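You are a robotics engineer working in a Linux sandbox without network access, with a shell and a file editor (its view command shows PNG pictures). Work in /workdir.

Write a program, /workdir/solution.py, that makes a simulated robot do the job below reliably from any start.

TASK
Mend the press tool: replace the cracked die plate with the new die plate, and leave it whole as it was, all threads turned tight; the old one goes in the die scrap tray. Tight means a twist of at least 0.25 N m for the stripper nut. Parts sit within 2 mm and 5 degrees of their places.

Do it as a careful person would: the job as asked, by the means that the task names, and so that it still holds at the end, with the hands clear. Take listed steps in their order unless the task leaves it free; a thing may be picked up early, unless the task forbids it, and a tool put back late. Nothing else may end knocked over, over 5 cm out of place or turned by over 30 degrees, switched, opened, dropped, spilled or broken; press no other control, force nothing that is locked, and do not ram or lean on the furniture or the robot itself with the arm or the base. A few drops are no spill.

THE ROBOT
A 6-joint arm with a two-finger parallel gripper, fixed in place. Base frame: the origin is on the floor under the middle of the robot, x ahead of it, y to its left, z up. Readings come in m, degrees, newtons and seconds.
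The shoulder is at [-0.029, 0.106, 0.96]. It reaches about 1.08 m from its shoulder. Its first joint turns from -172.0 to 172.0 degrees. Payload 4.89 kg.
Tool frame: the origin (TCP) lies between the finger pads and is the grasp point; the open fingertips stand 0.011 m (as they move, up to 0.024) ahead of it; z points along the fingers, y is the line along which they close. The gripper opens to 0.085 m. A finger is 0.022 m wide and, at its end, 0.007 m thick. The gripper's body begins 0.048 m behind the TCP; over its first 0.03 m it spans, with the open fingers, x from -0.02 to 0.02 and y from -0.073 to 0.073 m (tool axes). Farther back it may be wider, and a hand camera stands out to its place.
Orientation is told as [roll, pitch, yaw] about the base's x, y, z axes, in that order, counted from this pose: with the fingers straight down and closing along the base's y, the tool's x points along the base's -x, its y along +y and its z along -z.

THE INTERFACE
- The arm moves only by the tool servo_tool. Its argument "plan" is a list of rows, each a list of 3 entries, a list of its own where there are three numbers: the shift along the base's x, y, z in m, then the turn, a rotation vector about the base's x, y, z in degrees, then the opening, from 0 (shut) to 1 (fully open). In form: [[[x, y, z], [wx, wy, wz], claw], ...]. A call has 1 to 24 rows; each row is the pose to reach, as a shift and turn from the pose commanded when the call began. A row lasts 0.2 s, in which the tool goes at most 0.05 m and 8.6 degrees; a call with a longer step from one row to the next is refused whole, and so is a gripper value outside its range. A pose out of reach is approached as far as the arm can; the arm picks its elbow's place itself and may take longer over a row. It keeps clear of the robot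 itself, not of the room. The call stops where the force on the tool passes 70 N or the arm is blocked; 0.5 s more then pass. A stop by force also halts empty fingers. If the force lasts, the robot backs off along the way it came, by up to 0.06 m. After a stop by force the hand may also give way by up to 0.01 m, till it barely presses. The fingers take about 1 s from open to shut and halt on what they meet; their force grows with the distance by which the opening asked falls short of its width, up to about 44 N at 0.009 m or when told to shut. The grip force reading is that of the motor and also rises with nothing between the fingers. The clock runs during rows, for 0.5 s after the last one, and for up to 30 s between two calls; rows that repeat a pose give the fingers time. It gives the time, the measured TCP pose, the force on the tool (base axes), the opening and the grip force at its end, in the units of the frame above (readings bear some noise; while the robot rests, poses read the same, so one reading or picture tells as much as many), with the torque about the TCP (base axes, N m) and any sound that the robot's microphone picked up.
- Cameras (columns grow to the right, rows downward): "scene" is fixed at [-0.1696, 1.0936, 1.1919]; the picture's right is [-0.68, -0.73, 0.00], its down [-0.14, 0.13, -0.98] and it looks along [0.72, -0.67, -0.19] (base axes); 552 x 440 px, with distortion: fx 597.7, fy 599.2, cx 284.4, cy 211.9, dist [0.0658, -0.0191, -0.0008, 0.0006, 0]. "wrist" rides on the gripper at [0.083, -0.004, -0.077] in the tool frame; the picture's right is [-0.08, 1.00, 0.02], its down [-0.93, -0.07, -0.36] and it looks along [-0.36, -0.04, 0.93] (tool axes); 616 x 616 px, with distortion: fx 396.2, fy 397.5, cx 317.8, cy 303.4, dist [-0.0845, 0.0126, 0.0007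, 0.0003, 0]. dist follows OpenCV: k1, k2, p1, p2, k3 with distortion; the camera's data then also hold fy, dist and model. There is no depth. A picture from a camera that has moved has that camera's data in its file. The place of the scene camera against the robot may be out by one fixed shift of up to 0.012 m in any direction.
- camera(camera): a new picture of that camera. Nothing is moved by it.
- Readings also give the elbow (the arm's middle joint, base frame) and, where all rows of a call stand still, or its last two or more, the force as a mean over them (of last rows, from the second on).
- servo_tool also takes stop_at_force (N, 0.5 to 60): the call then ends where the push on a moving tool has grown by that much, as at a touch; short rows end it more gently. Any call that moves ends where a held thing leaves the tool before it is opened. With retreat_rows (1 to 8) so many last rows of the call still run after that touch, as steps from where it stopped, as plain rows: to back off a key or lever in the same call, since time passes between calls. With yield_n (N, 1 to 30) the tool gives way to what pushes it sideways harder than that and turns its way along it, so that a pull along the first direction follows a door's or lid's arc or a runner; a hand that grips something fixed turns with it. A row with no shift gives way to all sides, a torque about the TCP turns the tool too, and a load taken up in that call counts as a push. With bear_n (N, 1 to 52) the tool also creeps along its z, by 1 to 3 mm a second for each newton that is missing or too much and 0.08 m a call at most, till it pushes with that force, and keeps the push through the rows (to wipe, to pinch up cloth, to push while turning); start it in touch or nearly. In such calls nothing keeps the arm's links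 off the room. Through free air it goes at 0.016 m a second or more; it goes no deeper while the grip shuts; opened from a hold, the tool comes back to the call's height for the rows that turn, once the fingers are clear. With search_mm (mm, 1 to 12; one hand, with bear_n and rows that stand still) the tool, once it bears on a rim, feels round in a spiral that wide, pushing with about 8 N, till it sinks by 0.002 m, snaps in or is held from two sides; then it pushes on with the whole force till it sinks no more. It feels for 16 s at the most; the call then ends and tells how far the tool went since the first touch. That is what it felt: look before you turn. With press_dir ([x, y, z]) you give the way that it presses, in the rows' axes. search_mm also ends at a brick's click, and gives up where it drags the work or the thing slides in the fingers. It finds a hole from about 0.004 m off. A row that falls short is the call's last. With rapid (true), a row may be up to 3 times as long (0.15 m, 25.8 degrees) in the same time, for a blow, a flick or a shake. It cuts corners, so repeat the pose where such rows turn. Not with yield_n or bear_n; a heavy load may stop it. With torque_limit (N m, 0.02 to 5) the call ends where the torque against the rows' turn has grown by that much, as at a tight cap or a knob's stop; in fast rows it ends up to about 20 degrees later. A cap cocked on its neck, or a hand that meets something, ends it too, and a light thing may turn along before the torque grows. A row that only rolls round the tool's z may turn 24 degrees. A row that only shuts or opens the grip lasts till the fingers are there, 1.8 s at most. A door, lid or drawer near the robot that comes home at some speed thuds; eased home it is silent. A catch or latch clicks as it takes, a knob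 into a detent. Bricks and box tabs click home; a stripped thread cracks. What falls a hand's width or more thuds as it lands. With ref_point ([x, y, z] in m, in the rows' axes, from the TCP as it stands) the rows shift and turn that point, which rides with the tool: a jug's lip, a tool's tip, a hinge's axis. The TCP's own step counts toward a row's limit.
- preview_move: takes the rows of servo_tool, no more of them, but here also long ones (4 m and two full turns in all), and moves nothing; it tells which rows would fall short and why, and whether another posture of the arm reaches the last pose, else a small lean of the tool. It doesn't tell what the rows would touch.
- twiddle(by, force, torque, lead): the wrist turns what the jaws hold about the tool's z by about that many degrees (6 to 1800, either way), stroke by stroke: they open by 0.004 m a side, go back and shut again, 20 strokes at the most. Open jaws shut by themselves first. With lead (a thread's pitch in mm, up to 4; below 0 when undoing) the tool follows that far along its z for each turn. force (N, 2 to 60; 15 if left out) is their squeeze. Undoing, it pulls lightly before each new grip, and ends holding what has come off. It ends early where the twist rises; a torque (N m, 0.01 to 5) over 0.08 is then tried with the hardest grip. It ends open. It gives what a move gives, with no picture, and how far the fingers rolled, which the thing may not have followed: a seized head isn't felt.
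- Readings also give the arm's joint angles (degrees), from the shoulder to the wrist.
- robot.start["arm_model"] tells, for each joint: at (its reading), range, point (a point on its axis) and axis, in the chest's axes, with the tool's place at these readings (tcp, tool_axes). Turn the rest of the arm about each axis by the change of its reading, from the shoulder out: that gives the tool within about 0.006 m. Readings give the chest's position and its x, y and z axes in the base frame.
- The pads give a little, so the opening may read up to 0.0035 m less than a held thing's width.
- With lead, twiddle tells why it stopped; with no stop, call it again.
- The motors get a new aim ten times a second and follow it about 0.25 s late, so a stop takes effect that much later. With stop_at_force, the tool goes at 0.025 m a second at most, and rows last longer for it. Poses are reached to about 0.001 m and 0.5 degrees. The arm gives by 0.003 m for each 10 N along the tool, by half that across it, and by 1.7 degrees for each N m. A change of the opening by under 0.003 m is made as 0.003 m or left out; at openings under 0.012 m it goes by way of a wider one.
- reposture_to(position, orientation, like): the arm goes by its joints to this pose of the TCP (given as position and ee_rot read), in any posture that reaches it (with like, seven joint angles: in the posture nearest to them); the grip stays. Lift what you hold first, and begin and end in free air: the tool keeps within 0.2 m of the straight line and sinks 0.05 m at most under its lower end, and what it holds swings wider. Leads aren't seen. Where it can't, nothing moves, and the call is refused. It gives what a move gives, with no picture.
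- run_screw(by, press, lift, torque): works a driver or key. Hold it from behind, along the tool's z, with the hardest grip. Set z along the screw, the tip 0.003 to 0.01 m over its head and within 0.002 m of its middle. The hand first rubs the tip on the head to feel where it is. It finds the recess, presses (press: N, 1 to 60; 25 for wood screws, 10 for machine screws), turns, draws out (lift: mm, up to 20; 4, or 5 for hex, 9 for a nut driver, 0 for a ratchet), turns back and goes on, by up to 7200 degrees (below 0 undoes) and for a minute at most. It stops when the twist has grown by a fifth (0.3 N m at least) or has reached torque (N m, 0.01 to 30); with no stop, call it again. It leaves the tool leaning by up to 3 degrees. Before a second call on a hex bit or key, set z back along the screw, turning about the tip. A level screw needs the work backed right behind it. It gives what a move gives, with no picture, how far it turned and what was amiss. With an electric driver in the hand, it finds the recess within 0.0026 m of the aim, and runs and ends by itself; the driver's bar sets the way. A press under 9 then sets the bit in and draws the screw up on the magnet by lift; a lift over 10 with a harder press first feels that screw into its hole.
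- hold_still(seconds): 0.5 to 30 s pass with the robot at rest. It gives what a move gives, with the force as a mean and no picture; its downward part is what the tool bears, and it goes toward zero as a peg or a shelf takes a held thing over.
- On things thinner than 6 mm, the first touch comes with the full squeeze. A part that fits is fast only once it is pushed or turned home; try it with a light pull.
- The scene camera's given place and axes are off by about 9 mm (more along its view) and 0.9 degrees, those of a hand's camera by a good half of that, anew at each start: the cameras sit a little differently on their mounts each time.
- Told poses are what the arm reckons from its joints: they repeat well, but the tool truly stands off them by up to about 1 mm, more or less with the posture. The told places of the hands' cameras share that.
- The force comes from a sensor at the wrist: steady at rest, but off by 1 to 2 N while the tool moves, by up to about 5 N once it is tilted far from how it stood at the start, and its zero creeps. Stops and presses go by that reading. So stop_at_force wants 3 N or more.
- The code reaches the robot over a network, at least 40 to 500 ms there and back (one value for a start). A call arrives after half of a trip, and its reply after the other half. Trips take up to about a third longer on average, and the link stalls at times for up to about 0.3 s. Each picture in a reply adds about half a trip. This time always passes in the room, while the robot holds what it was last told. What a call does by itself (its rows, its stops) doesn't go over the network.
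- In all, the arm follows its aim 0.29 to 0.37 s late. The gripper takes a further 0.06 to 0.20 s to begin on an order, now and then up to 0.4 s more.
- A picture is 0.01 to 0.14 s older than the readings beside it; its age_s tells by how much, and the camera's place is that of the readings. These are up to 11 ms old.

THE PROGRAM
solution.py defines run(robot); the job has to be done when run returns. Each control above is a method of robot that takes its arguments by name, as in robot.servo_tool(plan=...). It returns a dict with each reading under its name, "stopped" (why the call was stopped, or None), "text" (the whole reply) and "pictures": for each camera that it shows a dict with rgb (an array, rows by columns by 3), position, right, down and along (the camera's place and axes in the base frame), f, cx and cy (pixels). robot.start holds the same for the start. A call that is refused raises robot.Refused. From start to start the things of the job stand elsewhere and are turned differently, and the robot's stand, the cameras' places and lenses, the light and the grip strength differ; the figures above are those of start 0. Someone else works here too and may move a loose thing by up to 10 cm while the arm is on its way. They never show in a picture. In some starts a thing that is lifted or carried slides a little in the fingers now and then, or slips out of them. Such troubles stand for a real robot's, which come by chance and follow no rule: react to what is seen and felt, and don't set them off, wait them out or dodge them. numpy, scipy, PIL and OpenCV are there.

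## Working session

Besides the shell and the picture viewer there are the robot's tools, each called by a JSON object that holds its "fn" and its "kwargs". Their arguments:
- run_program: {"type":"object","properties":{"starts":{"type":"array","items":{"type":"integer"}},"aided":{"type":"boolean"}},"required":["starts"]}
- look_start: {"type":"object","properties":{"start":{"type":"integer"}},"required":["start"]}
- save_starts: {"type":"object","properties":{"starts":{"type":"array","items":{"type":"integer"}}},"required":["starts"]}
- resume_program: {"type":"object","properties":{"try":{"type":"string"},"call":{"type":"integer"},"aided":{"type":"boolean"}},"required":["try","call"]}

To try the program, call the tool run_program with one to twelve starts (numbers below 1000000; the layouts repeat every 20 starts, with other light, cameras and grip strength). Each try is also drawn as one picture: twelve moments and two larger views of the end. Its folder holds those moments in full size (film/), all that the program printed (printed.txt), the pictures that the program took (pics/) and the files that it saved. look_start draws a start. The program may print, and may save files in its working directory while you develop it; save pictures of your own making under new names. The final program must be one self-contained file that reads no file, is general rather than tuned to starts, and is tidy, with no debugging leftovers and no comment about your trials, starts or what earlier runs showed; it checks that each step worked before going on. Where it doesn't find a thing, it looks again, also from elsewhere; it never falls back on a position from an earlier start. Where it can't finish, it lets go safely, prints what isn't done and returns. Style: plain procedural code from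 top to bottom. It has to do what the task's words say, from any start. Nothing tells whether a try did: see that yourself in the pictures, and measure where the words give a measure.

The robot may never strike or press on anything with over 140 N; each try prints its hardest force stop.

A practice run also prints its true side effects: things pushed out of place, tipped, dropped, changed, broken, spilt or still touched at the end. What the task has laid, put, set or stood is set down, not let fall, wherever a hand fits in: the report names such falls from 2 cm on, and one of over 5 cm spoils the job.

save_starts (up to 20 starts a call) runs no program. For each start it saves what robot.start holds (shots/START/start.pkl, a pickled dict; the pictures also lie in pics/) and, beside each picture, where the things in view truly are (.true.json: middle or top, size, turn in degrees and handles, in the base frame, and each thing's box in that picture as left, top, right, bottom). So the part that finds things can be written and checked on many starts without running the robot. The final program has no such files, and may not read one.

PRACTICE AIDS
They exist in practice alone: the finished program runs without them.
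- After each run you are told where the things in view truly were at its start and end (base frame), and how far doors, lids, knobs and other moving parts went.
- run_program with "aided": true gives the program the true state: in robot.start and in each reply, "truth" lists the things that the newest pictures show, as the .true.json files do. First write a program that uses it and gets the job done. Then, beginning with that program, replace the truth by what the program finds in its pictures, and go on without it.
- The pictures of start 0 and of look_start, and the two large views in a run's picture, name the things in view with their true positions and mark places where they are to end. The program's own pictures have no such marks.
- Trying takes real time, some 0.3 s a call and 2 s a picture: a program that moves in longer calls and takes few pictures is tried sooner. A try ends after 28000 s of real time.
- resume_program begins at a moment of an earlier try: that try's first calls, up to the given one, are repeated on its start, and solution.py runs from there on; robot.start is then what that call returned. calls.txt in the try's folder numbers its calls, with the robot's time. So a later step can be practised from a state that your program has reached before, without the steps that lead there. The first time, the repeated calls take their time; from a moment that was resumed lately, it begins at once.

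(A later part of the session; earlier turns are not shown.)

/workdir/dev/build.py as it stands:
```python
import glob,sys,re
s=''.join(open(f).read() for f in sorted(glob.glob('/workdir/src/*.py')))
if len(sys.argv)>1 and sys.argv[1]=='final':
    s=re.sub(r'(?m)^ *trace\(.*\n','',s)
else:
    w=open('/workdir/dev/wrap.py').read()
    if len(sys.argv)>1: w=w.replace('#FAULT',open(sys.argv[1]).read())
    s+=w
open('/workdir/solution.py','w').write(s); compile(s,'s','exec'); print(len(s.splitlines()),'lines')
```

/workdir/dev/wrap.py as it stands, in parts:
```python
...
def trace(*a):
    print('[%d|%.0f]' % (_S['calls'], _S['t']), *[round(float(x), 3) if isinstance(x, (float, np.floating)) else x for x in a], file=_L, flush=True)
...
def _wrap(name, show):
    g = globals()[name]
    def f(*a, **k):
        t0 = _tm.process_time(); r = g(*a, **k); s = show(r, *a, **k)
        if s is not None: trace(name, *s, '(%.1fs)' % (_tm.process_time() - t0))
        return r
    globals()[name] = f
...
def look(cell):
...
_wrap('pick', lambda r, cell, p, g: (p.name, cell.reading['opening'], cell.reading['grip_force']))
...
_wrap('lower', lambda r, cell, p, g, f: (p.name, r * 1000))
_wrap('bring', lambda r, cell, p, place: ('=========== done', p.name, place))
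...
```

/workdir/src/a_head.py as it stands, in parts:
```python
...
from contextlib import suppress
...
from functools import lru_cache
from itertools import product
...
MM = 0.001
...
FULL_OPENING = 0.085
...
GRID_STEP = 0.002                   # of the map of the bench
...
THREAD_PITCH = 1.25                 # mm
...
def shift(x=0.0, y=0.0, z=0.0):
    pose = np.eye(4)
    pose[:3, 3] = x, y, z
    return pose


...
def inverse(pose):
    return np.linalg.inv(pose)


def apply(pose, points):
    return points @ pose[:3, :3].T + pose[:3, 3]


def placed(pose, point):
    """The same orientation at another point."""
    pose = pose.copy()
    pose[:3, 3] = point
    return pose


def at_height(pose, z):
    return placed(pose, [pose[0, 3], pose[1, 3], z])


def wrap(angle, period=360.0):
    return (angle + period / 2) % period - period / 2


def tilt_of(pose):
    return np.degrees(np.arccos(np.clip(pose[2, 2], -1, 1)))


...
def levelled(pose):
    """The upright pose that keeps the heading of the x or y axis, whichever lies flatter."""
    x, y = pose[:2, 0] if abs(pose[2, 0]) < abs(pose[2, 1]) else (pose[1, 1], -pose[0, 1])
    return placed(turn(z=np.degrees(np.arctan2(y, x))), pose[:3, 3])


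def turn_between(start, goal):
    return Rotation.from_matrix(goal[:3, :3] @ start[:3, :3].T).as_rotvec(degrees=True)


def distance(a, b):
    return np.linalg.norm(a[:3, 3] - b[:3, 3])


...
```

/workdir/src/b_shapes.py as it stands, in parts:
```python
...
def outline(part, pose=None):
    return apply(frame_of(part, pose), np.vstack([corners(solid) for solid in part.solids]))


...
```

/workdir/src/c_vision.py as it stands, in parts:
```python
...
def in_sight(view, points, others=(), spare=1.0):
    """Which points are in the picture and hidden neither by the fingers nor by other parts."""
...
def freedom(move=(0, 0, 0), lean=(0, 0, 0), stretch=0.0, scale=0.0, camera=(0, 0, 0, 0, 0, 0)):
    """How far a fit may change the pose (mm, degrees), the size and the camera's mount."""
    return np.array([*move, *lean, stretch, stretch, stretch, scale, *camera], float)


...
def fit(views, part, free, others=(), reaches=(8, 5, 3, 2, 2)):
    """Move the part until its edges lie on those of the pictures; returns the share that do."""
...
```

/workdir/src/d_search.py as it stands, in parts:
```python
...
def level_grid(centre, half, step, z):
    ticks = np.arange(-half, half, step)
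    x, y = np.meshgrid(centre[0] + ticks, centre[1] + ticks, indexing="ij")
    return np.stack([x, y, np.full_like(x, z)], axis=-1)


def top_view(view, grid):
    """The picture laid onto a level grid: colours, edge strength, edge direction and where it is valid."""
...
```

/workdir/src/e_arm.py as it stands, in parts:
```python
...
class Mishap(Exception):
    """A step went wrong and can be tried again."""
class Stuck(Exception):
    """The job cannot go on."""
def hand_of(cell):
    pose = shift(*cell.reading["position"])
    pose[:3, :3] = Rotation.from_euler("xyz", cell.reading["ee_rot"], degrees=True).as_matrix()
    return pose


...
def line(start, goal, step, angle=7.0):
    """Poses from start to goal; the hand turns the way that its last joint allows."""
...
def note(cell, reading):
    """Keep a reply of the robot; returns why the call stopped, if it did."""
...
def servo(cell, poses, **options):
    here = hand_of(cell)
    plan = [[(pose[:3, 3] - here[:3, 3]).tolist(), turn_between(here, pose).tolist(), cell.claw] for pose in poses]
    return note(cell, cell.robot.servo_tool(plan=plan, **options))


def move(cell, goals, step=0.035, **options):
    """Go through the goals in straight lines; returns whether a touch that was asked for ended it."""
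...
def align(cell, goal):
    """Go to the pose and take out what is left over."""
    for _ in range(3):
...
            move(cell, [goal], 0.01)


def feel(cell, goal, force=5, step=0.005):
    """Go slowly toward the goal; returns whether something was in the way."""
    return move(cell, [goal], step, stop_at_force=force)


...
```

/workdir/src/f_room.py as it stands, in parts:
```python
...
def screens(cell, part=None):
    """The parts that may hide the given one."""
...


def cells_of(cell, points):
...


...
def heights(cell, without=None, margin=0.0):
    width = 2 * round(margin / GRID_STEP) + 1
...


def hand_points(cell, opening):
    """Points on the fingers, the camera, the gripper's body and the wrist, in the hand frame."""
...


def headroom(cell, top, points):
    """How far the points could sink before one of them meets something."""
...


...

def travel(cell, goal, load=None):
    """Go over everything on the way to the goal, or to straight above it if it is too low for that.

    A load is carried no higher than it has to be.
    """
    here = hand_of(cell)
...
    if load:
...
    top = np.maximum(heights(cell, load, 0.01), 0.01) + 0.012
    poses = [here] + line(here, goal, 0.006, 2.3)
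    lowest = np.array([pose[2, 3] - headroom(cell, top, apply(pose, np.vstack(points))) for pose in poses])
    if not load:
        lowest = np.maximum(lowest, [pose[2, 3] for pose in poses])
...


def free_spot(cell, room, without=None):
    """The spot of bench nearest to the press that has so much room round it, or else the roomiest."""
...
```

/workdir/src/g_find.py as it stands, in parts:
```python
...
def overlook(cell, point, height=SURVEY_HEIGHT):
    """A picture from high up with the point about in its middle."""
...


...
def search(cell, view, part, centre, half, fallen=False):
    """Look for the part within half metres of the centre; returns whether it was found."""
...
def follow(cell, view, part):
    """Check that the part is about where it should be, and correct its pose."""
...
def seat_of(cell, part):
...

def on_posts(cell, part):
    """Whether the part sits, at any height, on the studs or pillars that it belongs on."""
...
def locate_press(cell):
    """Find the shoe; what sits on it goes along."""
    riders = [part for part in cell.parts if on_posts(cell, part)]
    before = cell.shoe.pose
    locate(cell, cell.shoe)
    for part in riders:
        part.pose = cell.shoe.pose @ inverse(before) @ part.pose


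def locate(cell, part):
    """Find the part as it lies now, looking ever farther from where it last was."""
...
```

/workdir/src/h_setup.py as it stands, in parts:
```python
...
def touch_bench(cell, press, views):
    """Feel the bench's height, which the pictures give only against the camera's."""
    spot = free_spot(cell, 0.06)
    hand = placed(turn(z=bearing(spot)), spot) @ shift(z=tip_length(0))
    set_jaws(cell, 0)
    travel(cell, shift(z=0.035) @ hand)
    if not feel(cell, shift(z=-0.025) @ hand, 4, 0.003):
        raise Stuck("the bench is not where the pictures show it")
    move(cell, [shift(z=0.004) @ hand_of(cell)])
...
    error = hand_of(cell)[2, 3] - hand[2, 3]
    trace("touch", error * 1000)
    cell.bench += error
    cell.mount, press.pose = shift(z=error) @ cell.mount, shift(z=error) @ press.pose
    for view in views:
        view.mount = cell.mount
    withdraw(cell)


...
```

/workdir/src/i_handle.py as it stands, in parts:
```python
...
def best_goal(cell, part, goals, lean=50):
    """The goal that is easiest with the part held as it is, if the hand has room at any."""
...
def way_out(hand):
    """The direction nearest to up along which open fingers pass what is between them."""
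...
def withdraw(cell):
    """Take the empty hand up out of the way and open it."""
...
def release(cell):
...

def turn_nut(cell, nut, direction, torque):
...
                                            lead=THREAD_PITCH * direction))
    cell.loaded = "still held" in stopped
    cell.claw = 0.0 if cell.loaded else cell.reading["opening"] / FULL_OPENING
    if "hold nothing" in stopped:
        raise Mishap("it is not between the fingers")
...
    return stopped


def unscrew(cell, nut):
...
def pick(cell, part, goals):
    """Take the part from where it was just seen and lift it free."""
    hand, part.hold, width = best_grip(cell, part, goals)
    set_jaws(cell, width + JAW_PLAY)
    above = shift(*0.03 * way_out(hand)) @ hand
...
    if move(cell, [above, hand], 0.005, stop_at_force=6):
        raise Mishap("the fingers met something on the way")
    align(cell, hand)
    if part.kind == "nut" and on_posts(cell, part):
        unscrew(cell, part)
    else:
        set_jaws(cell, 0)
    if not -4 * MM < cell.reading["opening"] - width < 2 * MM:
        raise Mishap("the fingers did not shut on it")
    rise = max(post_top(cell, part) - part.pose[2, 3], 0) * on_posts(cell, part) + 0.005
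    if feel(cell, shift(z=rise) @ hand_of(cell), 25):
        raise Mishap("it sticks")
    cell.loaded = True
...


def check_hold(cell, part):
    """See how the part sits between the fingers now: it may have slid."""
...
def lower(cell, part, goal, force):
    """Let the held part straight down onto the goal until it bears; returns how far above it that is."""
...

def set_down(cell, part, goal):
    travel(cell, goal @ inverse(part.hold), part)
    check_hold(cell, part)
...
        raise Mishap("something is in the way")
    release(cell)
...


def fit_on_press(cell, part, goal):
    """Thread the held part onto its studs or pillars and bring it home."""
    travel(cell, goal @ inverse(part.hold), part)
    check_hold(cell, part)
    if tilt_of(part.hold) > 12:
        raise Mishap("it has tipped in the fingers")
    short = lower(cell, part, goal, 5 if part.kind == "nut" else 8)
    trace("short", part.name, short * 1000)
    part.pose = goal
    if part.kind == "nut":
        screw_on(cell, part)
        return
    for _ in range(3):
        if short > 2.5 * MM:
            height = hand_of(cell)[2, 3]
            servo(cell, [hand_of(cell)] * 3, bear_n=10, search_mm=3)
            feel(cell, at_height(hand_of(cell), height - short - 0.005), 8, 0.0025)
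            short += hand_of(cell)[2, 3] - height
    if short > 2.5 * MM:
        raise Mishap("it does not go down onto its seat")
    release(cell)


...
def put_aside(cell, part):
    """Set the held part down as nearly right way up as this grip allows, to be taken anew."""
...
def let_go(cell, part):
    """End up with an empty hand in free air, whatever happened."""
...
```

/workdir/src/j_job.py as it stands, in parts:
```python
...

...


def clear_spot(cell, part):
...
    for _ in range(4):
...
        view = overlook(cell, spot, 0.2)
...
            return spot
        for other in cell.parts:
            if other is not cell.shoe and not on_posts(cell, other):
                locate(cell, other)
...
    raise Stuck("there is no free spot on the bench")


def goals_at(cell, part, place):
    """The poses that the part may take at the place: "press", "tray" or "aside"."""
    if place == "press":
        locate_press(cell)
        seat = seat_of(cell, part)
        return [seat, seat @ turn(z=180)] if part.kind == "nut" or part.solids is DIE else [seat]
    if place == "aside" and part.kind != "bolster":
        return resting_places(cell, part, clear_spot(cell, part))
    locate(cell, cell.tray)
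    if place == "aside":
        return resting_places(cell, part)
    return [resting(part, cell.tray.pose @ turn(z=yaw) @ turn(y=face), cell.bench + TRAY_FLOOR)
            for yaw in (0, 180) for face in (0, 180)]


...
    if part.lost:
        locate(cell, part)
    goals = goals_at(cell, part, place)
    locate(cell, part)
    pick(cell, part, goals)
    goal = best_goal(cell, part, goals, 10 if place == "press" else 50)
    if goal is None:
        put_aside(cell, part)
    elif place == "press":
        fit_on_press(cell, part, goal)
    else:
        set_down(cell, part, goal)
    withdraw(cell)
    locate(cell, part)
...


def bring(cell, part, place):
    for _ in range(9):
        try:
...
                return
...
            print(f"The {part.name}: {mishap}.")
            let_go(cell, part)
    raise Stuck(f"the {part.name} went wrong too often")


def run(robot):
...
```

View /workdir/dev/m.png

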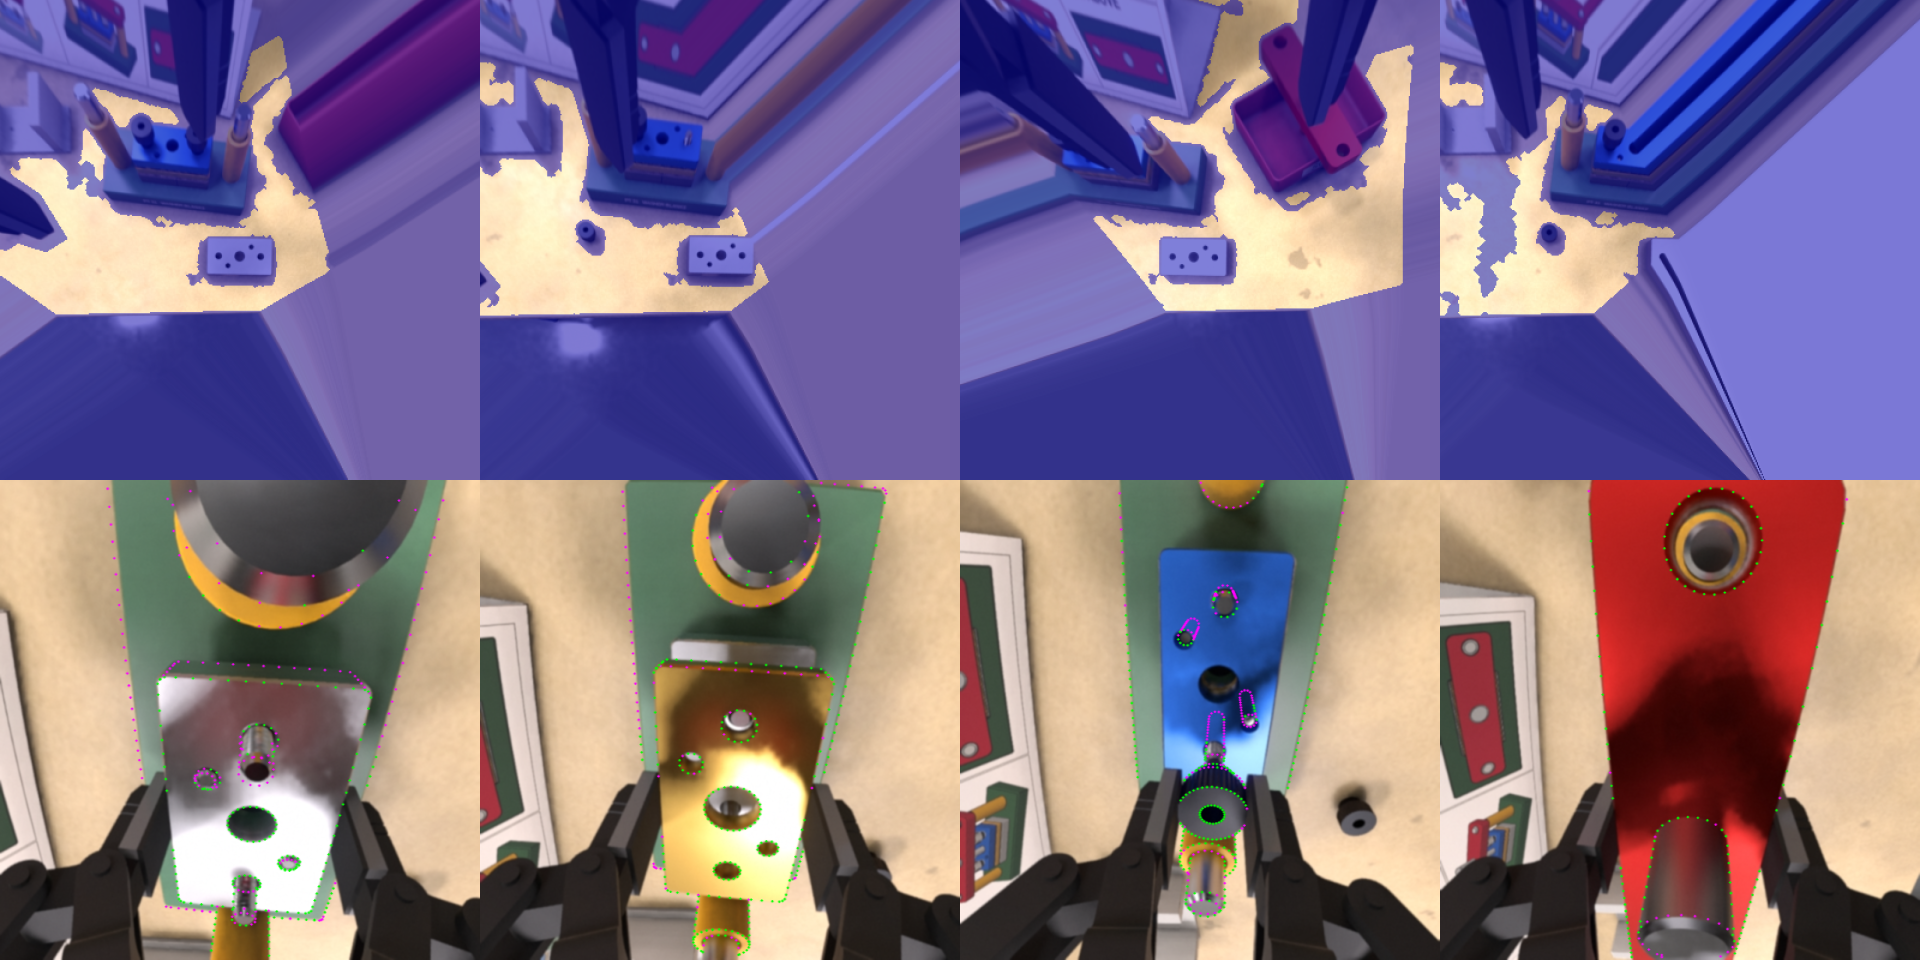

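```bash
cd /workdir && cat > dev/ed.py <<'E'
def sub(f,a,b):
    import glob
    f=glob.glob('/workdir/src/'+f+'_*')[0] if len(f)==1 else '/workdir/'+f
    s=open(f).read(); assert s.count(a)==1,(f,s.count(a),a); open(f,'w').write(s.replace(a,b))
def fn(f,name,new):
    import glob,re
    f=glob.glob('/workdir/src/'+f+'_*')[0]; s=open(f).read(); a=s.index('def '+name+'('); m=re.search(r'\n\n\n',s[a:]); b=a+m.end() if m else len(s)
    open(f,'w').write(s[:a]+(new.strip('\n')+('\n\n\n' if m else '\n') if new else '')+s[b:])
E
python - <<'E'
exec(open('/workdir/dev/ed.py').read())
fn('f','travel','''
def travel(cell, goal, load=None):
    """Go over everything on the way to the goal, or to straight above it if it is too low for that.

    A load is carried no higher than it has to be.
    """
    here = hand_of(cell)
    points = [hand_points(cell, cell.reading["opening"])]
    if load:
        points += [outline(load, load.hold @ np.diag([1, share, 1, 1])) for share in (1, 0.5, 0)]
    top = np.maximum(heights(cell, load, 0.01), 0.01) + 0.012
    poses = [here] + line(here, goal, 0.006, 2.3)
    lowest = np.array([pose[2, 3] - headroom(cell, top, apply(pose, np.vstack(points))) for pose in poses])
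    if not load:
        lowest = np.maximum(lowest, [pose[2, 3] for pose in poses])
    poses = [at_height(pose, z) for pose, z in zip(poses, ndimage.maximum_filter1d(lowest, 15))]
    move(cell, poses[:1] + poses[:-1:3] + poses[-1:] * 2 + [at_height(goal, lowest[-1])], 0.022)
''')
fn('j','clear_spot','''
def clear_spot(cell, part):
    """A free spot on the bench; a fresh picture shows that nothing has been put there."""
    for _ in range(4):
        spot = free_spot(cell, 0.055 if part.kind == "nut" else 0.075)
        view = overlook(cell, spot, 0.2)
        strength = top_view(view, level_grid(spot, 0.036, GRID_STEP, cell.bench))[1]
        if (strength > 22).sum() < 8 and all_in_place(cell, view):
            return spot
        for other in cell.parts:
            if other is not cell.shoe and not on_posts(cell, other):
                locate(cell, other)
        if (strength > 22).sum() >= 8:
            cell.ground[tuple(cells_of(cell, spot))] = MM
    raise Stuck("there is no free spot on the bench")
''')
sub('j','def clear_spot','''def all_in_place(cell, view):
    """Whether the loose parts that lie in full view are where they were last seen."""
    loose = [part for part in cell.parts if part is not cell.shoe and not on_posts(cell, part)]
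    shown = [part for part in loose if in_sight(view, outline(part), screens(cell, part)).mean() > 0.7]
    return all(follow(cell, view, copy(part)) for part in shown)


def clear_spot''')
sub('a','from functools','from copy import copy\nfrom functools')
sub('j','''    if place == "press":
        seat =''','''    if place == "press":
        locate_press(cell)
        seat =''')
fn('j','bring','''
def try_to_bring(cell, part, place):
    """One go at moving the part; returns whether it is then seen at the place."""
    if part.lost:
        locate(cell, part)
    goals = goals_at(cell, part, place)
    locate(cell, part)
    pick(cell, part, goals)
    goal = best_goal(cell, part, goals, 10 if place == "press" else 50)
    if goal is None:
        put_aside(cell, part)
    elif place == "press":
        fit_on_press(cell, part, goal)
    else:
        set_down(cell, part, goal)
    withdraw(cell)
    locate(cell, part)
    return goal is not None and distance(part.pose, goal) < (0.003 if place == "press" else 0.015)


def bring(cell, part, place):
    for _ in range(9):
        try:
            if try_to_bring(cell, part, place):
                return
        except (Mishap, cell.robot.Refused) as mishap:
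            print(f"The {part.name}: {mishap}.")
            let_go(cell, part)
    raise Stuck(f"the {part.name} went wrong too often")
''')
fn('i','turn_nut','''
def turn_nut(cell, nut, direction, torque):
    """Twiddle the nut for a while; returns why that stopped. Open jaws are then centred on the nut again."""
    stopped = note(cell, cell.robot.twiddle(by=1800 * direction, force=45, torque=torque,
                                            lead=THREAD_PITCH * direction))
    cell.loaded = "still held" in stopped
    cell.claw = 0.0 if cell.loaded else cell.reading["opening"] / FULL_OPENING
    if "hold nothing" in stopped:
        raise Mishap("it is not between the fingers")
    if not stopped:
        view = look(cell)
        nut.pose = at_height(nut.pose, (view.hand @ nut.hold)[2, 3])
        quality = fit([view], nut, freedom((0.03, 0.03, 5)), reaches=(12, 8, 5, 3, 2))
        trace("nut on stud", quality, (nut.pose - seat_of(cell, nut))[:3, 3] * 1000, (view.hand @ nut.hold - nut.pose)[:3, 3] * 1000)
        align(cell, placed(levelled(hand_of(cell)), nut.pose[:3, 3] - [0, 0, nut.hold[2, 3]]))
    return stopped
''')
sub('i','''    cell.loaded = True
''','''    cell.loaded = True
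    if part.kind == "nut" and tilt_of(part.hold) < 1:
        part.hold = shift(*part.hold[:3, 3])    # a nut is the same any way round
''')
s=open('/workdir/src/i_handle.py').read()
a=s.index('    before = cell.shoe.pose\n    follow'); b=s.index('    if tilt_of(part.hold) > 12')
open('/workdir/src/i_handle.py','w').write(s[:a]+s[b:])
fn('i','set_down','''
def set_down(cell, part, goal):
    travel(cell, goal @ inverse(part.hold), part)
    check_hold(cell, part)
    short = lower(cell, part, goal, 7 if part.kind == "bolster" else 5)
    if short > (0.012 if part.kind == "bolster" else 0.006):
        raise Mishap("something is in the way")
    release(cell)
    part.pose = shift(z=max(short, 0)) @ goal if part.kind == "bolster" else goal
''')
sub('i','''    travel(cell, shift(*0.03 * way_out(hand)) @ hand)
    above = shift(*0.03 * way_out(hand)) @ hand
    align(cell, at_height(above, hand_of(cell)[2, 3]))
''','''    above = shift(*0.03 * way_out(hand)) @ hand
    travel(cell, above)
''')
sub('h','''    move(cell, [shift(z=0.004) @ hand_of(cell)])
    unloaded = cell.reading["contact_force"][2]
    feel(cell, shift(z=-0.008) @ hand_of(cell), 3.5, 0.0006)
    servo(cell, [hand_of(cell)] * 2)
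''','''    move(cell, [shift(z=0.004) @ hand_of(cell)])
    feel(cell, shift(z=-0.008) @ hand_of(cell), 3.5, 0.001)
''')
sub('h',', cell.reading["contact_force"][2] - unloaded)',')')
sub('e','''    for _ in range(3):
        move(cell, [goal], 0.01)
        if distance(hand_of(cell), goal) < 0.25 * MM and np.linalg.norm(turn_between(hand_of(cell), goal)) < 0.3:
            break
''','''    for _ in range(3):
        if distance(hand_of(cell), goal) > 0.3 * MM or np.linalg.norm(turn_between(hand_of(cell), goal)) > 0.35:
            move(cell, [goal], 0.01)
''')
sub('dev/wrap.py',"_wrap('lower'","_wrap('align', lambda r, cell, g: ((hand_of(cell) - g)[:3, 3] * 1000, turn_between(g, hand_of(cell))) if distance(hand_of(cell), g) > .0004 else None)\n_wrap('lower'")
E
python dev/build.py
```

```text
1339 lines
```

{"fn": "run_program", "kwargs": {"starts": [1,3,4,5,7,11,13,14,15,17,18,19], "aided": true}}

```text
start 1: the program ran to its end; ended at 1583 s after 367 calls; force stops 0; side effects: none; picture: runs/009_start1/film.png
truly, at the start (base frame, m): new die plate middle [0.584, 0.145, 0.746], turned -143.0 degrees; strip guide plate middle [0.694, 0.372, 0.779], turned -92.0 degrees; stripper plate middle [0.694, 0.372, 0.787], turned -92.0 degrees; stop collar middle [0.697, 0.449, 0.788], turned -92.0 degrees; stop collar middle [0.692, 0.295, 0.788], turned -92.0 degrees; punch bolster middle [0.694, 0.372, 0.825], turned -92.0 degrees; stripper nut middle [0.695, 0.403, 0.801], turned -92.0 degrees; stripper nut middle [0.693, 0.342, 0.801], turned -92.0 degrees; cracked die plate middle [0.694, 0.372, 0.768], turned -92.0 degrees; die scrap tray top [0.807, 0.07, 0.744], turned -80.0 degrees; die shoe middle [0.694, 0.372, 0.788], turned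 -92.0 degrees
truly, at the end (base frame, m): new die plate middle [0.694, 0.372, 0.768], turned -92.0 degrees; strip guide plate middle [0.694, 0.372, 0.779], turned -92.0 degrees; stripper plate middle [0.694, 0.372, 0.787], turned -92.0 degrees; stop collar middle [0.697, 0.449, 0.788], turned -92.0 degrees; stop collar middle [0.691, 0.295, 0.788], turned -92.0 degrees; punch bolster middle [0.694, 0.372, 0.825], turned -92.0 degrees; stripper nut middle [0.695, 0.403, 0.801], turned -22.0 degrees; stripper nut middle [0.693, 0.342, 0.801], turned 97.0 degrees; cracked die plate middle [0.809, 0.069, 0.75], turned -80.0 degrees; die scrap tray top [0.808, 0.07, 0.744], turned -80.0 degrees; die scrap tray middle [0.808, 0.07, 0.758], turned -80.0 degrees; die shoe middle [0.694, 0.372, 0.788], turned -92.0 degrees; leaflet middle [0.957, 0.44, 0.883], turned -96.0 degrees
The press tool is mended and the cracked die plate is in the scrap tray.

start 3: the program ran to its end; ended at 773 s after 173 calls; force stops 0; side effects: pt guide was dropped, not set down; picture: runs/009_start3/film.png
truly, at the start (base frame, m): new die plate middle [0.677, -0.014, 0.756], turned 81.0 degrees; strip guide plate middle [0.879, 0.129, 0.791], turned -93.0 degrees; stripper plate middle [0.879, 0.129, 0.8], turned -93.0 degrees; stop collar middle [0.882, 0.211, 0.8], turned -93.0 degrees; stop collar middle [0.875, 0.046, 0.8], turned -93.0 degrees; punch bolster middle [0.879, 0.129, 0.841], turned -93.0 degrees; stripper nut middle [0.88, 0.161, 0.815], turned -93.0 degrees; stripper nut middle [0.877, 0.096, 0.815], turned -93.0 degrees; cracked die plate middle [0.879, 0.129, 0.779], turned -93.0 degrees; die scrap tray top [0.696, -0.18, 0.752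], turned -174.0 degrees; die scrap tray middle [0.696, -0.18, 0.765], turned -174.0 degrees
truly, at the end (base frame, m): new die plate middle [0.677, -0.014, 0.756], turned 81.0 degrees; strip guide plate middle [0.916, 0.301, 0.753], turned -79.0 degrees; stripper plate middle [0.752, 0.225, 0.754], turned -93.0 degrees; stop collar middle [0.882, 0.211, 0.8], turned -93.0 degrees; stop collar middle [0.874, 0.046, 0.8], turned -93.0 degrees; punch bolster middle [0.696, -0.181, 0.793], turned -84.0 degrees; stripper nut middle [0.767, 0.07, 0.758], turned 148.0 degrees; stripper nut middle [0.775, 0.139, 0.758], turned 148.0 degrees; cracked die plate middle [0.878, 0.128, 0.779], turned -93.0 degrees; die scrap tray top [0.696, -0.18, 0.752], turned -174.0 degrees; die shoe middle [0.878, 0.128, 0.8], turned -93.0 degrees; leaflet middle [1.097, 0.038, 0.872], turned -117.0 degrees
The guide plate: it slipped out of the fingers.
Stopped: the fingers have no room at the guide plate. Not done: guide plate to aside; cracked die plate to aside; new die plate to press; guide plate to press; stripper plate to press; left nut to press; right nut to press; punch bolster to press; cracked die plate to tray.

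start 4: the program ran to its end; ended at 146 s after 49 calls; force stops 0; side effects: none; picture: runs/009_start4/film.png
truly, at the start (base frame, m): new die plate middle [0.584, -0.229, 0.744], turned 62.0 degrees; strip guide plate middle [0.77, 0.1, 0.775], turned -85.0 degrees; stripper plate middle [0.77, 0.1, 0.783], turned -85.0 degrees; stop collar middle [0.763, 0.173, 0.783], turned -85.0 degrees; stop collar middle [0.777, 0.027, 0.783], turned -85.0 degrees; punch bolster middle [0.77, 0.1, 0.819], turned -85.0 degrees; stripper nut middle [0.767, 0.129, 0.796], turned -85.0 degrees; stripper nut middle [0.773, 0.071, 0.796], turned -85.0 degrees; cracked die plate middle [0.77, 0.1, 0.764], turned -85.0 degrees; die scrap tray top [0.723, -0.149, 0.741], turned -83.0 degrees
truly, at the end (base frame, m): new die plate middle [0.584, -0.229, 0.744], turned 62.0 degrees; strip guide plate middle [0.77, 0.1, 0.775], turned -85.0 degrees; stripper plate middle [0.77, 0.1, 0.783], turned -85.0 degrees; stop collar middle [0.763, 0.173, 0.783], turned -85.0 degrees; stop collar middle [0.777, 0.027, 0.783], turned -85.0 degrees; punch bolster middle [0.77, 0.1, 0.819], turned -85.0 degrees; stripper nut middle [0.767, 0.129, 0.796], turned -85.0 degrees; stripper nut middle [0.773, 0.071, 0.796], turned -85.0 degrees; cracked die plate middle [0.77, 0.1, 0.764], turned -85.0 degrees; die scrap tray top [0.723, -0.149, 0.741], turned -83.0 degrees
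Stopped: the new die plate is not to be found. Not done: the whole job.

start 5: the program ran to its end; ended at 1480 s after 365 calls; force stops 0; side effects: none; picture: runs/009_start5/film.png
truly, at the start (base frame, m): new die plate middle [0.626, -0.204, 0.745], turned -142.0 degrees; strip guide plate middle [0.718, -0.315, 0.776], turned -164.0 degrees; stripper plate middle [0.718, -0.315, 0.784], turned -164.0 degrees; stop collar middle [0.788, -0.296, 0.784], turned -164.0 degrees; stop collar middle [0.649, -0.335, 0.784], turned -164.0 degrees; punch bolster middle [0.718, -0.315, 0.82], turned -164.0 degrees; stripper nut middle [0.746, -0.307, 0.797], turned -164.0 degrees; stripper nut middle [0.691, -0.323, 0.797], turned -164.0 degrees; cracked die plate middle [0.718, -0.315, 0.766], turned -164.0 degrees; die scrap tray top [0.515, -0.482, 0.743], turned -37.0 degrees; die scrap tray middle [0.515, -0.482, 0.755], turned -37.0 degrees
truly, at the end (base frame, m): new die plate middle [0.718, -0.316, 0.766], turned -168.0 degrees; strip guide plate middle [0.718, -0.316, 0.776], turned -168.0 degrees; stripper plate middle [0.718, -0.315, 0.784], turned -168.0 degrees; stop collar middle [0.788, -0.3, 0.784], turned -168.0 degrees; stop collar middle [0.647, -0.331, 0.784], turned -168.0 degrees; punch bolster middle [0.718, -0.316, 0.82], turned -168.0 degrees; stripper nut middle [0.746, -0.31, 0.797], turned -1.0 degrees; stripper nut middle [0.689, -0.322, 0.797], turned -2.0 degrees; cracked die plate middle [0.514, -0.483, 0.749], turned 144.0 degrees; die scrap tray top [0.515, -0.483, 0.743], turned -37.0 degrees; die scrap tray middle [0.515, -0.483, 0.755], turned -37.0 degrees; die shoe middle [0.717, -0.316,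 0.784], turned -168.0 degrees
The press tool is mended and the cracked die plate is in the scrap tray.

start 7: the program ran to its end; ended at 1647 s after 407 calls; force stops 0; side effects: pt nut1 was turned back after it was tightened; picture: runs/009_start7/film.png
truly, at the start (base frame, m): new die plate middle [0.608, -0.255, 0.741], turned -78.0 degrees; strip guide plate middle [0.787, 0.109, 0.776], turned -102.0 degrees; stripper plate middle [0.787, 0.109, 0.785], turned -102.0 degrees; stop collar middle [0.804, 0.189, 0.785], turned -102.0 degrees; stop collar middle [0.77, 0.03, 0.785], turned -102.0 degrees; punch bolster middle [0.787, 0.109, 0.825], turned -102.0 degrees; stripper nut middle [0.794, 0.141, 0.799], turned -102.0 degrees; stripper nut middle [0.78, 0.078, 0.799], turned -102.0 degrees; cracked die plate middle [0.787, 0.109, 0.764], turned -102.0 degrees; die scrap tray top [0.835, -0.193, 0.738], turned -65.0 degrees
truly, at the end (base frame, m): 
The right nut: it is not between the fingers.
The right nut: it is not between the fingers.
The right nut: the fingers did not shut on it.
Stopped: it slipped out of the fingers. Not done: right nut to press; punch bolster to press; cracked die plate to tray.

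start 11: the program ran to its end; ended at 1332 s after 341 calls; force stops 0; side effects: none; picture: runs/009_start11/film.png
truly, at the start (base frame, m): new die plate middle [0.523, 0.167, 0.745], turned 155.0 degrees; strip guide plate middle [0.576, 0.557, 0.779], turned -82.0 degrees; stripper plate middle [0.576, 0.557, 0.788], turned -82.0 degrees; stop collar middle [0.565, 0.636, 0.788], turned -82.0 degrees; stop collar middle [0.587, 0.479, 0.788], turned -82.0 degrees; punch bolster middle [0.576, 0.557, 0.826], turned -82.0 degrees; stripper nut middle [0.571, 0.588, 0.802], turned -82.0 degrees; stripper nut middle [0.58, 0.526, 0.802], turned -82.0 degrees; cracked die plate middle [0.576, 0.557, 0.768], turned -82.0 degrees; die scrap tray top [0.699, 0.338, 0.742], turned -66.0 degrees
truly, at the end (base frame, m): new die plate middle [0.576, 0.557, 0.768], turned -82.0 degrees; strip guide plate middle [0.576, 0.557, 0.779], turned -82.0 degrees; stripper plate middle [0.576, 0.557, 0.788], turned -82.0 degrees; stop collar middle [0.565, 0.636, 0.788], turned -82.0 degrees; stop collar middle [0.587, 0.479, 0.788], turned -82.0 degrees; punch bolster middle [0.576, 0.557, 0.826], turned -82.0 degrees; stripper nut middle [0.571, 0.588, 0.802], turned 136.0 degrees; stripper nut middle [0.58, 0.526, 0.802], turned 138.0 degrees; cracked die plate middle [0.699, 0.34, 0.749], turned -66.0 degrees; die scrap tray top [0.699, 0.338, 0.742], turned -66.0 degrees; die scrap tray middle [0.699, 0.338, 0.756], turned -66.0 degrees; die shoe middle [0.576, 0.557, 0.788], turned -82.0 degrees; leaflet middle [0.921, 0.58, 0.863], turned -84.0 degrees
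The press tool is mended and the cracked die plate is in the scrap tray.

start 13: the program ran to its end; ended at 1542 s after 358 calls; force stops 0; side effects: none; picture: runs/009_start13/film.png
truly, at the start (base frame, m): new die plate middle [0.632, 0.087, 0.753], turned 172.0 degrees; strip guide plate middle [0.746, 0.374, 0.785], turned -104.0 degrees; stripper plate middle [0.746, 0.374, 0.794], turned -104.0 degrees; stop collar middle [0.764, 0.449, 0.794], turned -104.0 degrees; stop collar middle [0.728, 0.3, 0.794], turned -104.0 degrees; punch bolster middle [0.746, 0.374, 0.832], turned -104.0 degrees; stripper nut middle [0.753, 0.404, 0.808], turned -104.0 degrees; stripper nut middle [0.739, 0.345, 0.808], turned -104.0 degrees; cracked die plate middle [0.746, 0.374, 0.775], turned -104.0 degrees; die scrap tray top [0.778, 0.055, 0.75], turned -91.0 degrees
truly, at the end (base frame, m): new die plate middle [0.744, 0.374, 0.775], turned -109.0 degrees; strip guide plate middle [0.744, 0.374, 0.785], turned -109.0 degrees; stripper plate middle [0.744, 0.373, 0.794], turned -109.0 degrees; stop collar middle [0.769, 0.446, 0.794], turned -109.0 degrees; stop collar middle [0.719, 0.301, 0.794], turned -109.0 degrees; punch bolster middle [0.744, 0.374, 0.832], turned -109.0 degrees; stripper nut middle [0.754, 0.402, 0.808], turned 103.0 degrees; stripper nut middle [0.734, 0.345, 0.808], turned 102.0 degrees; cracked die plate middle [0.777, 0.055, 0.757], turned -91.0 degrees; die scrap tray top [0.778, 0.055, 0.75], turned -91.0 degrees; die scrap tray middle [0.778, 0.055, 0.763], turned -91.0 degrees; die shoe middle [0.744, 0.374, 0.794], turned -109.0 degrees; leaflet middle [1.027, 0.328, 0.878], turned -90.0 degrees
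The press tool is mended and the cracked die plate is in the scrap tray.

start 14: the program ran to its end; ended at 1646 s after 423 calls; force stops 0; side effects: none; picture: runs/009_start14/film.png
truly, at the start (base frame, m): new die plate middle [0.543, -0.02, 0.751], turned -7.0 degrees; strip guide plate middle [0.767, 0.192, 0.786], turned -108.0 degrees; stripper plate middle [0.767, 0.192, 0.795], turned -108.0 degrees; stop collar middle [0.792, 0.269, 0.795], turned -108.0 degrees; stop collar middle [0.741, 0.115, 0.795], turned -108.0 degrees; punch bolster middle [0.767, 0.192, 0.835], turned -108.0 degrees; stripper nut middle [0.777, 0.222, 0.81], turned -108.0 degrees; stripper nut middle [0.757, 0.161, 0.81], turned -108.0 degrees; cracked die plate middle [0.767, 0.192, 0.774], turned -108.0 degrees; die scrap tray top [0.716, -0.084, 0.748], turned -87.0 degrees; die scrap tray middle [0.716, -0.084, 0.761], turned -87.0 degrees
truly, at the end (base frame, m): new die plate middle [0.767, 0.192, 0.774], turned 71.0 degrees; strip guide plate middle [0.767, 0.192, 0.786], turned -108.0 degrees; stripper plate middle [0.766, 0.192, 0.795], turned -108.0 degrees; stop collar middle [0.792, 0.269, 0.795], turned -108.0 degrees; stop collar middle [0.741, 0.115, 0.795], turned -108.0 degrees; punch bolster middle [0.767, 0.192, 0.835], turned -108.0 degrees; stripper nut middle [0.777, 0.222, 0.81], turned 45.0 degrees; stripper nut middle [0.756, 0.161, 0.81], turned 163.0 degrees; cracked die plate middle [0.716, -0.084, 0.755], turned 93.0 degrees; die scrap tray top [0.716, -0.084, 0.748], turned -87.0 degrees; die scrap tray middle [0.716, -0.084, 0.761], turned -87.0 degrees; die shoe middle [0.767, 0.192, 0.795], turned -108.0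 degrees; leaflet middle [1.047, 0.181, 0.884], turned -89.0 degrees
The guide plate: it slipped out of the fingers.
The guide plate: the fingers did not shut on it.
The press tool is mended and the cracked die plate is in the scrap tray.

start 15: the program ran to its end; ended at 1765 s after 378 calls; force stops 0; side effects: none; picture: runs/009_start15/film.png
truly, at the start (base frame, m): new die plate middle [0.683, 0.281, 0.738], turned -40.0 degrees; strip guide plate middle [0.804, 0.446, 0.773], turned -78.0 degrees; stripper plate middle [0.804, 0.446, 0.782], turned -78.0 degrees; stop collar middle [0.787, 0.527, 0.782], turned -78.0 degrees; stop collar middle [0.821, 0.365, 0.782], turned -78.0 degrees; punch bolster middle [0.804, 0.446, 0.823], turned -78.0 degrees; stripper nut middle [0.797, 0.478, 0.797], turned -78.0 degrees; stripper nut middle [0.811, 0.414, 0.797], turned -78.0 degrees; cracked die plate middle [0.804, 0.446, 0.761], turned -78.0 degrees; die scrap tray top [0.845, 0.149, 0.734], turned -84.0 degrees
truly, at the end (base frame, m): new die plate middle [0.804, 0.446, 0.761], turned -78.0 degrees; strip guide plate middle [0.804, 0.446, 0.773], turned -78.0 degrees; stripper plate middle [0.804, 0.445, 0.782], turned -78.0 degrees; stop collar middle [0.787, 0.527, 0.782], turned -78.0 degrees; stop collar middle [0.821, 0.365, 0.782], turned -78.0 degrees; punch bolster middle [0.804, 0.446, 0.823], turned -78.0 degrees; stripper nut middle [0.797, 0.478, 0.797], turned -97.0 degrees; stripper nut middle [0.81, 0.413, 0.797], turned -94.0 degrees; cracked die plate middle [0.845, 0.149, 0.741], turned -84.0 degrees; die scrap tray top [0.845, 0.149, 0.734], turned -84.0 degrees; die scrap tray middle [0.845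, 0.149, 0.747], turned -84.0 degrees; die shoe middle [0.804, 0.446, 0.782], turned -78.0 degrees; leaflet middle [1.061, 0.486, 0.87], turned -86.0 degrees
The press tool is mended and the cracked die plate is in the scrap tray.

start 17: the program ran to its end; ended at 139 s after 56 calls; force stops 0; side effects: none; picture: runs/009_start17/film.png
truly, at the start (base frame, m): new die plate middle [0.671, 0.046, 0.748], turned 178.0 degrees; strip guide plate middle [0.779, 0.444, 0.779], turned -98.0 degrees; stripper plate middle [0.779, 0.444, 0.787], turned -98.0 degrees; stop collar middle [0.79, 0.515, 0.787], turned -98.0 degrees; stop collar middle [0.769, 0.373, 0.787], turned -98.0 degrees; punch bolster middle [0.779, 0.444, 0.822], turned -98.0 degrees; stripper nut middle [0.784, 0.473, 0.8], turned -98.0 degrees; stripper nut middle [0.775, 0.416, 0.8], turned -98.0 degrees; cracked die plate middle [0.779, 0.444, 0.769], turned -98.0 degrees; die scrap tray top [0.626, 0.357, 0.746], turned 90.0 degrees
truly, at the end (base frame, m): new die plate middle [0.671, 0.046, 0.748], turned 178.0 degrees; strip guide plate middle [0.779, 0.444, 0.779], turned -98.0 degrees; stripper plate middle [0.779, 0.444, 0.787], turned -98.0 degrees; stop collar middle [0.79, 0.515, 0.787], turned -98.0 degrees; stop collar middle [0.769, 0.373, 0.787], turned -98.0 degrees; punch bolster middle [0.779, 0.444, 0.822], turned -98.0 degrees; stripper nut middle [0.784, 0.473, 0.8], turned -98.0 degrees; stripper nut middle [0.775, 0.416, 0.8], turned -98.0 degrees; cracked die plate middle [0.779, 0.444, 0.769], turned -98.0 degrees; die scrap tray top [0.626, 0.357, 0.746], turned 90.0 degrees; die shoe middle [0.779, 0.444, 0.787], turned -98.0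 degrees; die scrap tray middle [0.626, 0.357, 0.759], turned 90.0 degrees; leaflet middle [1.11, 0.343, 0.881], turned -94.0 degrees
Stopped: the die shoe is not to be found. Not done: punch bolster to aside; right nut to aside; left nut to aside; stripper plate to aside; guide plate to aside; cracked die plate to aside; new die plate to press; guide plate to press; stripper plate to press; left nut to press; right nut to press; punch bolster to press; cracked die plate to tray.

start 18: the program ran to its end; ended at 2261 s after 618 calls; force stops 0; side effects: none; picture: runs/009_start18/film.png
truly, at the start (base frame, m): new die plate middle [0.675, 0.35, 0.747], turned -59.0 degrees; strip guide plate middle [0.792, 0.484, 0.779], turned -77.0 degrees; stripper plate middle [0.792, 0.484, 0.788], turned -77.0 degrees; stop collar middle [0.775, 0.557, 0.788], turned -77.0 degrees; stop collar middle [0.808, 0.41, 0.788], turned -77.0 degrees; punch bolster middle [0.792, 0.484, 0.825], turned -77.0 degrees; stripper nut middle [0.785, 0.513, 0.801], turned -77.0 degrees; stripper nut middle [0.798, 0.454, 0.801], turned -77.0 degrees; cracked die plate middle [0.792, 0.484, 0.769], turned -77.0 degrees
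truly, at the end (base frame, m): new die plate middle [0.791, 0.483, 0.769], turned -77.0 degrees; strip guide plate middle [0.791, 0.483, 0.779], turned -77.0 degrees; stripper plate middle [0.791, 0.483, 0.788], turned -77.0 degrees; stop collar middle [0.775, 0.556, 0.788], turned -77.0 degrees; stop collar middle [0.808, 0.41, 0.788], turned -77.0 degrees; punch bolster middle [0.791, 0.483, 0.825], turned -77.0 degrees; stripper nut middle [0.784, 0.512, 0.801], turned -154.0 degrees; stripper nut middle [0.798, 0.454, 0.801], turned -144.0 degrees; cracked die plate middle [0.662, 0.452, 0.747], turned -107.0 degrees; die shoe middle [0.791, 0.483, 0.788], turned -77.0 degrees; die scrap tray middle [0.915, 0.169, 0.757], turned -85.0 degrees
The right nut: it slipped out of the fingers.
Stopped: the cracked die plate went wrong too often. Not done: cracked die plate to tray.

start 19: the program ran to its end; ended at 1614 s after 401 calls; force stops 0; side effects: none; picture: runs/009_start19/film.png
truly, at the start (base frame, m): new die plate middle [0.588, 0.349, 0.742], turned -71.0 degrees; strip guide plate middle [0.659, 0.523, 0.774], turned -65.0 degrees; stripper plate middle [0.659, 0.523, 0.782], turned -65.0 degrees; stop collar middle [0.628, 0.59, 0.782], turned -65.0 degrees; stop collar middle [0.691, 0.456, 0.782], turned -65.0 degrees; punch bolster middle [0.659, 0.523, 0.818], turned -65.0 degrees; stripper nut middle [0.647, 0.55, 0.795], turned -65.0 degrees; stripper nut middle [0.672, 0.496, 0.795], turned -65.0 degrees; cracked die plate middle [0.659, 0.523, 0.763], turned -65.0 degrees; die scrap tray top [0.757, 0.213, 0.739], turned -101.0 degrees
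truly, at the end (base frame, m): new die plate middle [0.662, 0.525, 0.763], turned -70.0 degrees; strip guide plate middle [0.662, 0.525, 0.774], turned -70.0 degrees; stripper plate middle [0.662, 0.525, 0.782], turned -70.0 degrees; stop collar middle [0.636, 0.595, 0.782], turned -70.0 degrees; stop collar middle [0.688, 0.456, 0.782], turned -70.0 degrees; punch bolster middle [0.662, 0.525, 0.818], turned -70.0 degrees; stripper nut middle [0.651, 0.553, 0.795], turned -23.0 degrees; stripper nut middle [0.672, 0.498, 0.795], turned -19.0 degrees; cracked die plate middle [0.757, 0.215, 0.746], turned -101.0 degrees; die scrap tray top [0.757, 0.213, 0.739], turned -101.0 degrees; die scrap tray middle [0.757, 0.213, 0.752], turned -101.0 degrees; die shoe middle [0.662, 0.525, 0.782], turned -70.0 degrees
The guide plate: it slipped out of the fingers.
The left nut: the fingers did not shut on it.
The press tool is mended and the cracked die plate is in the scrap tray.
```

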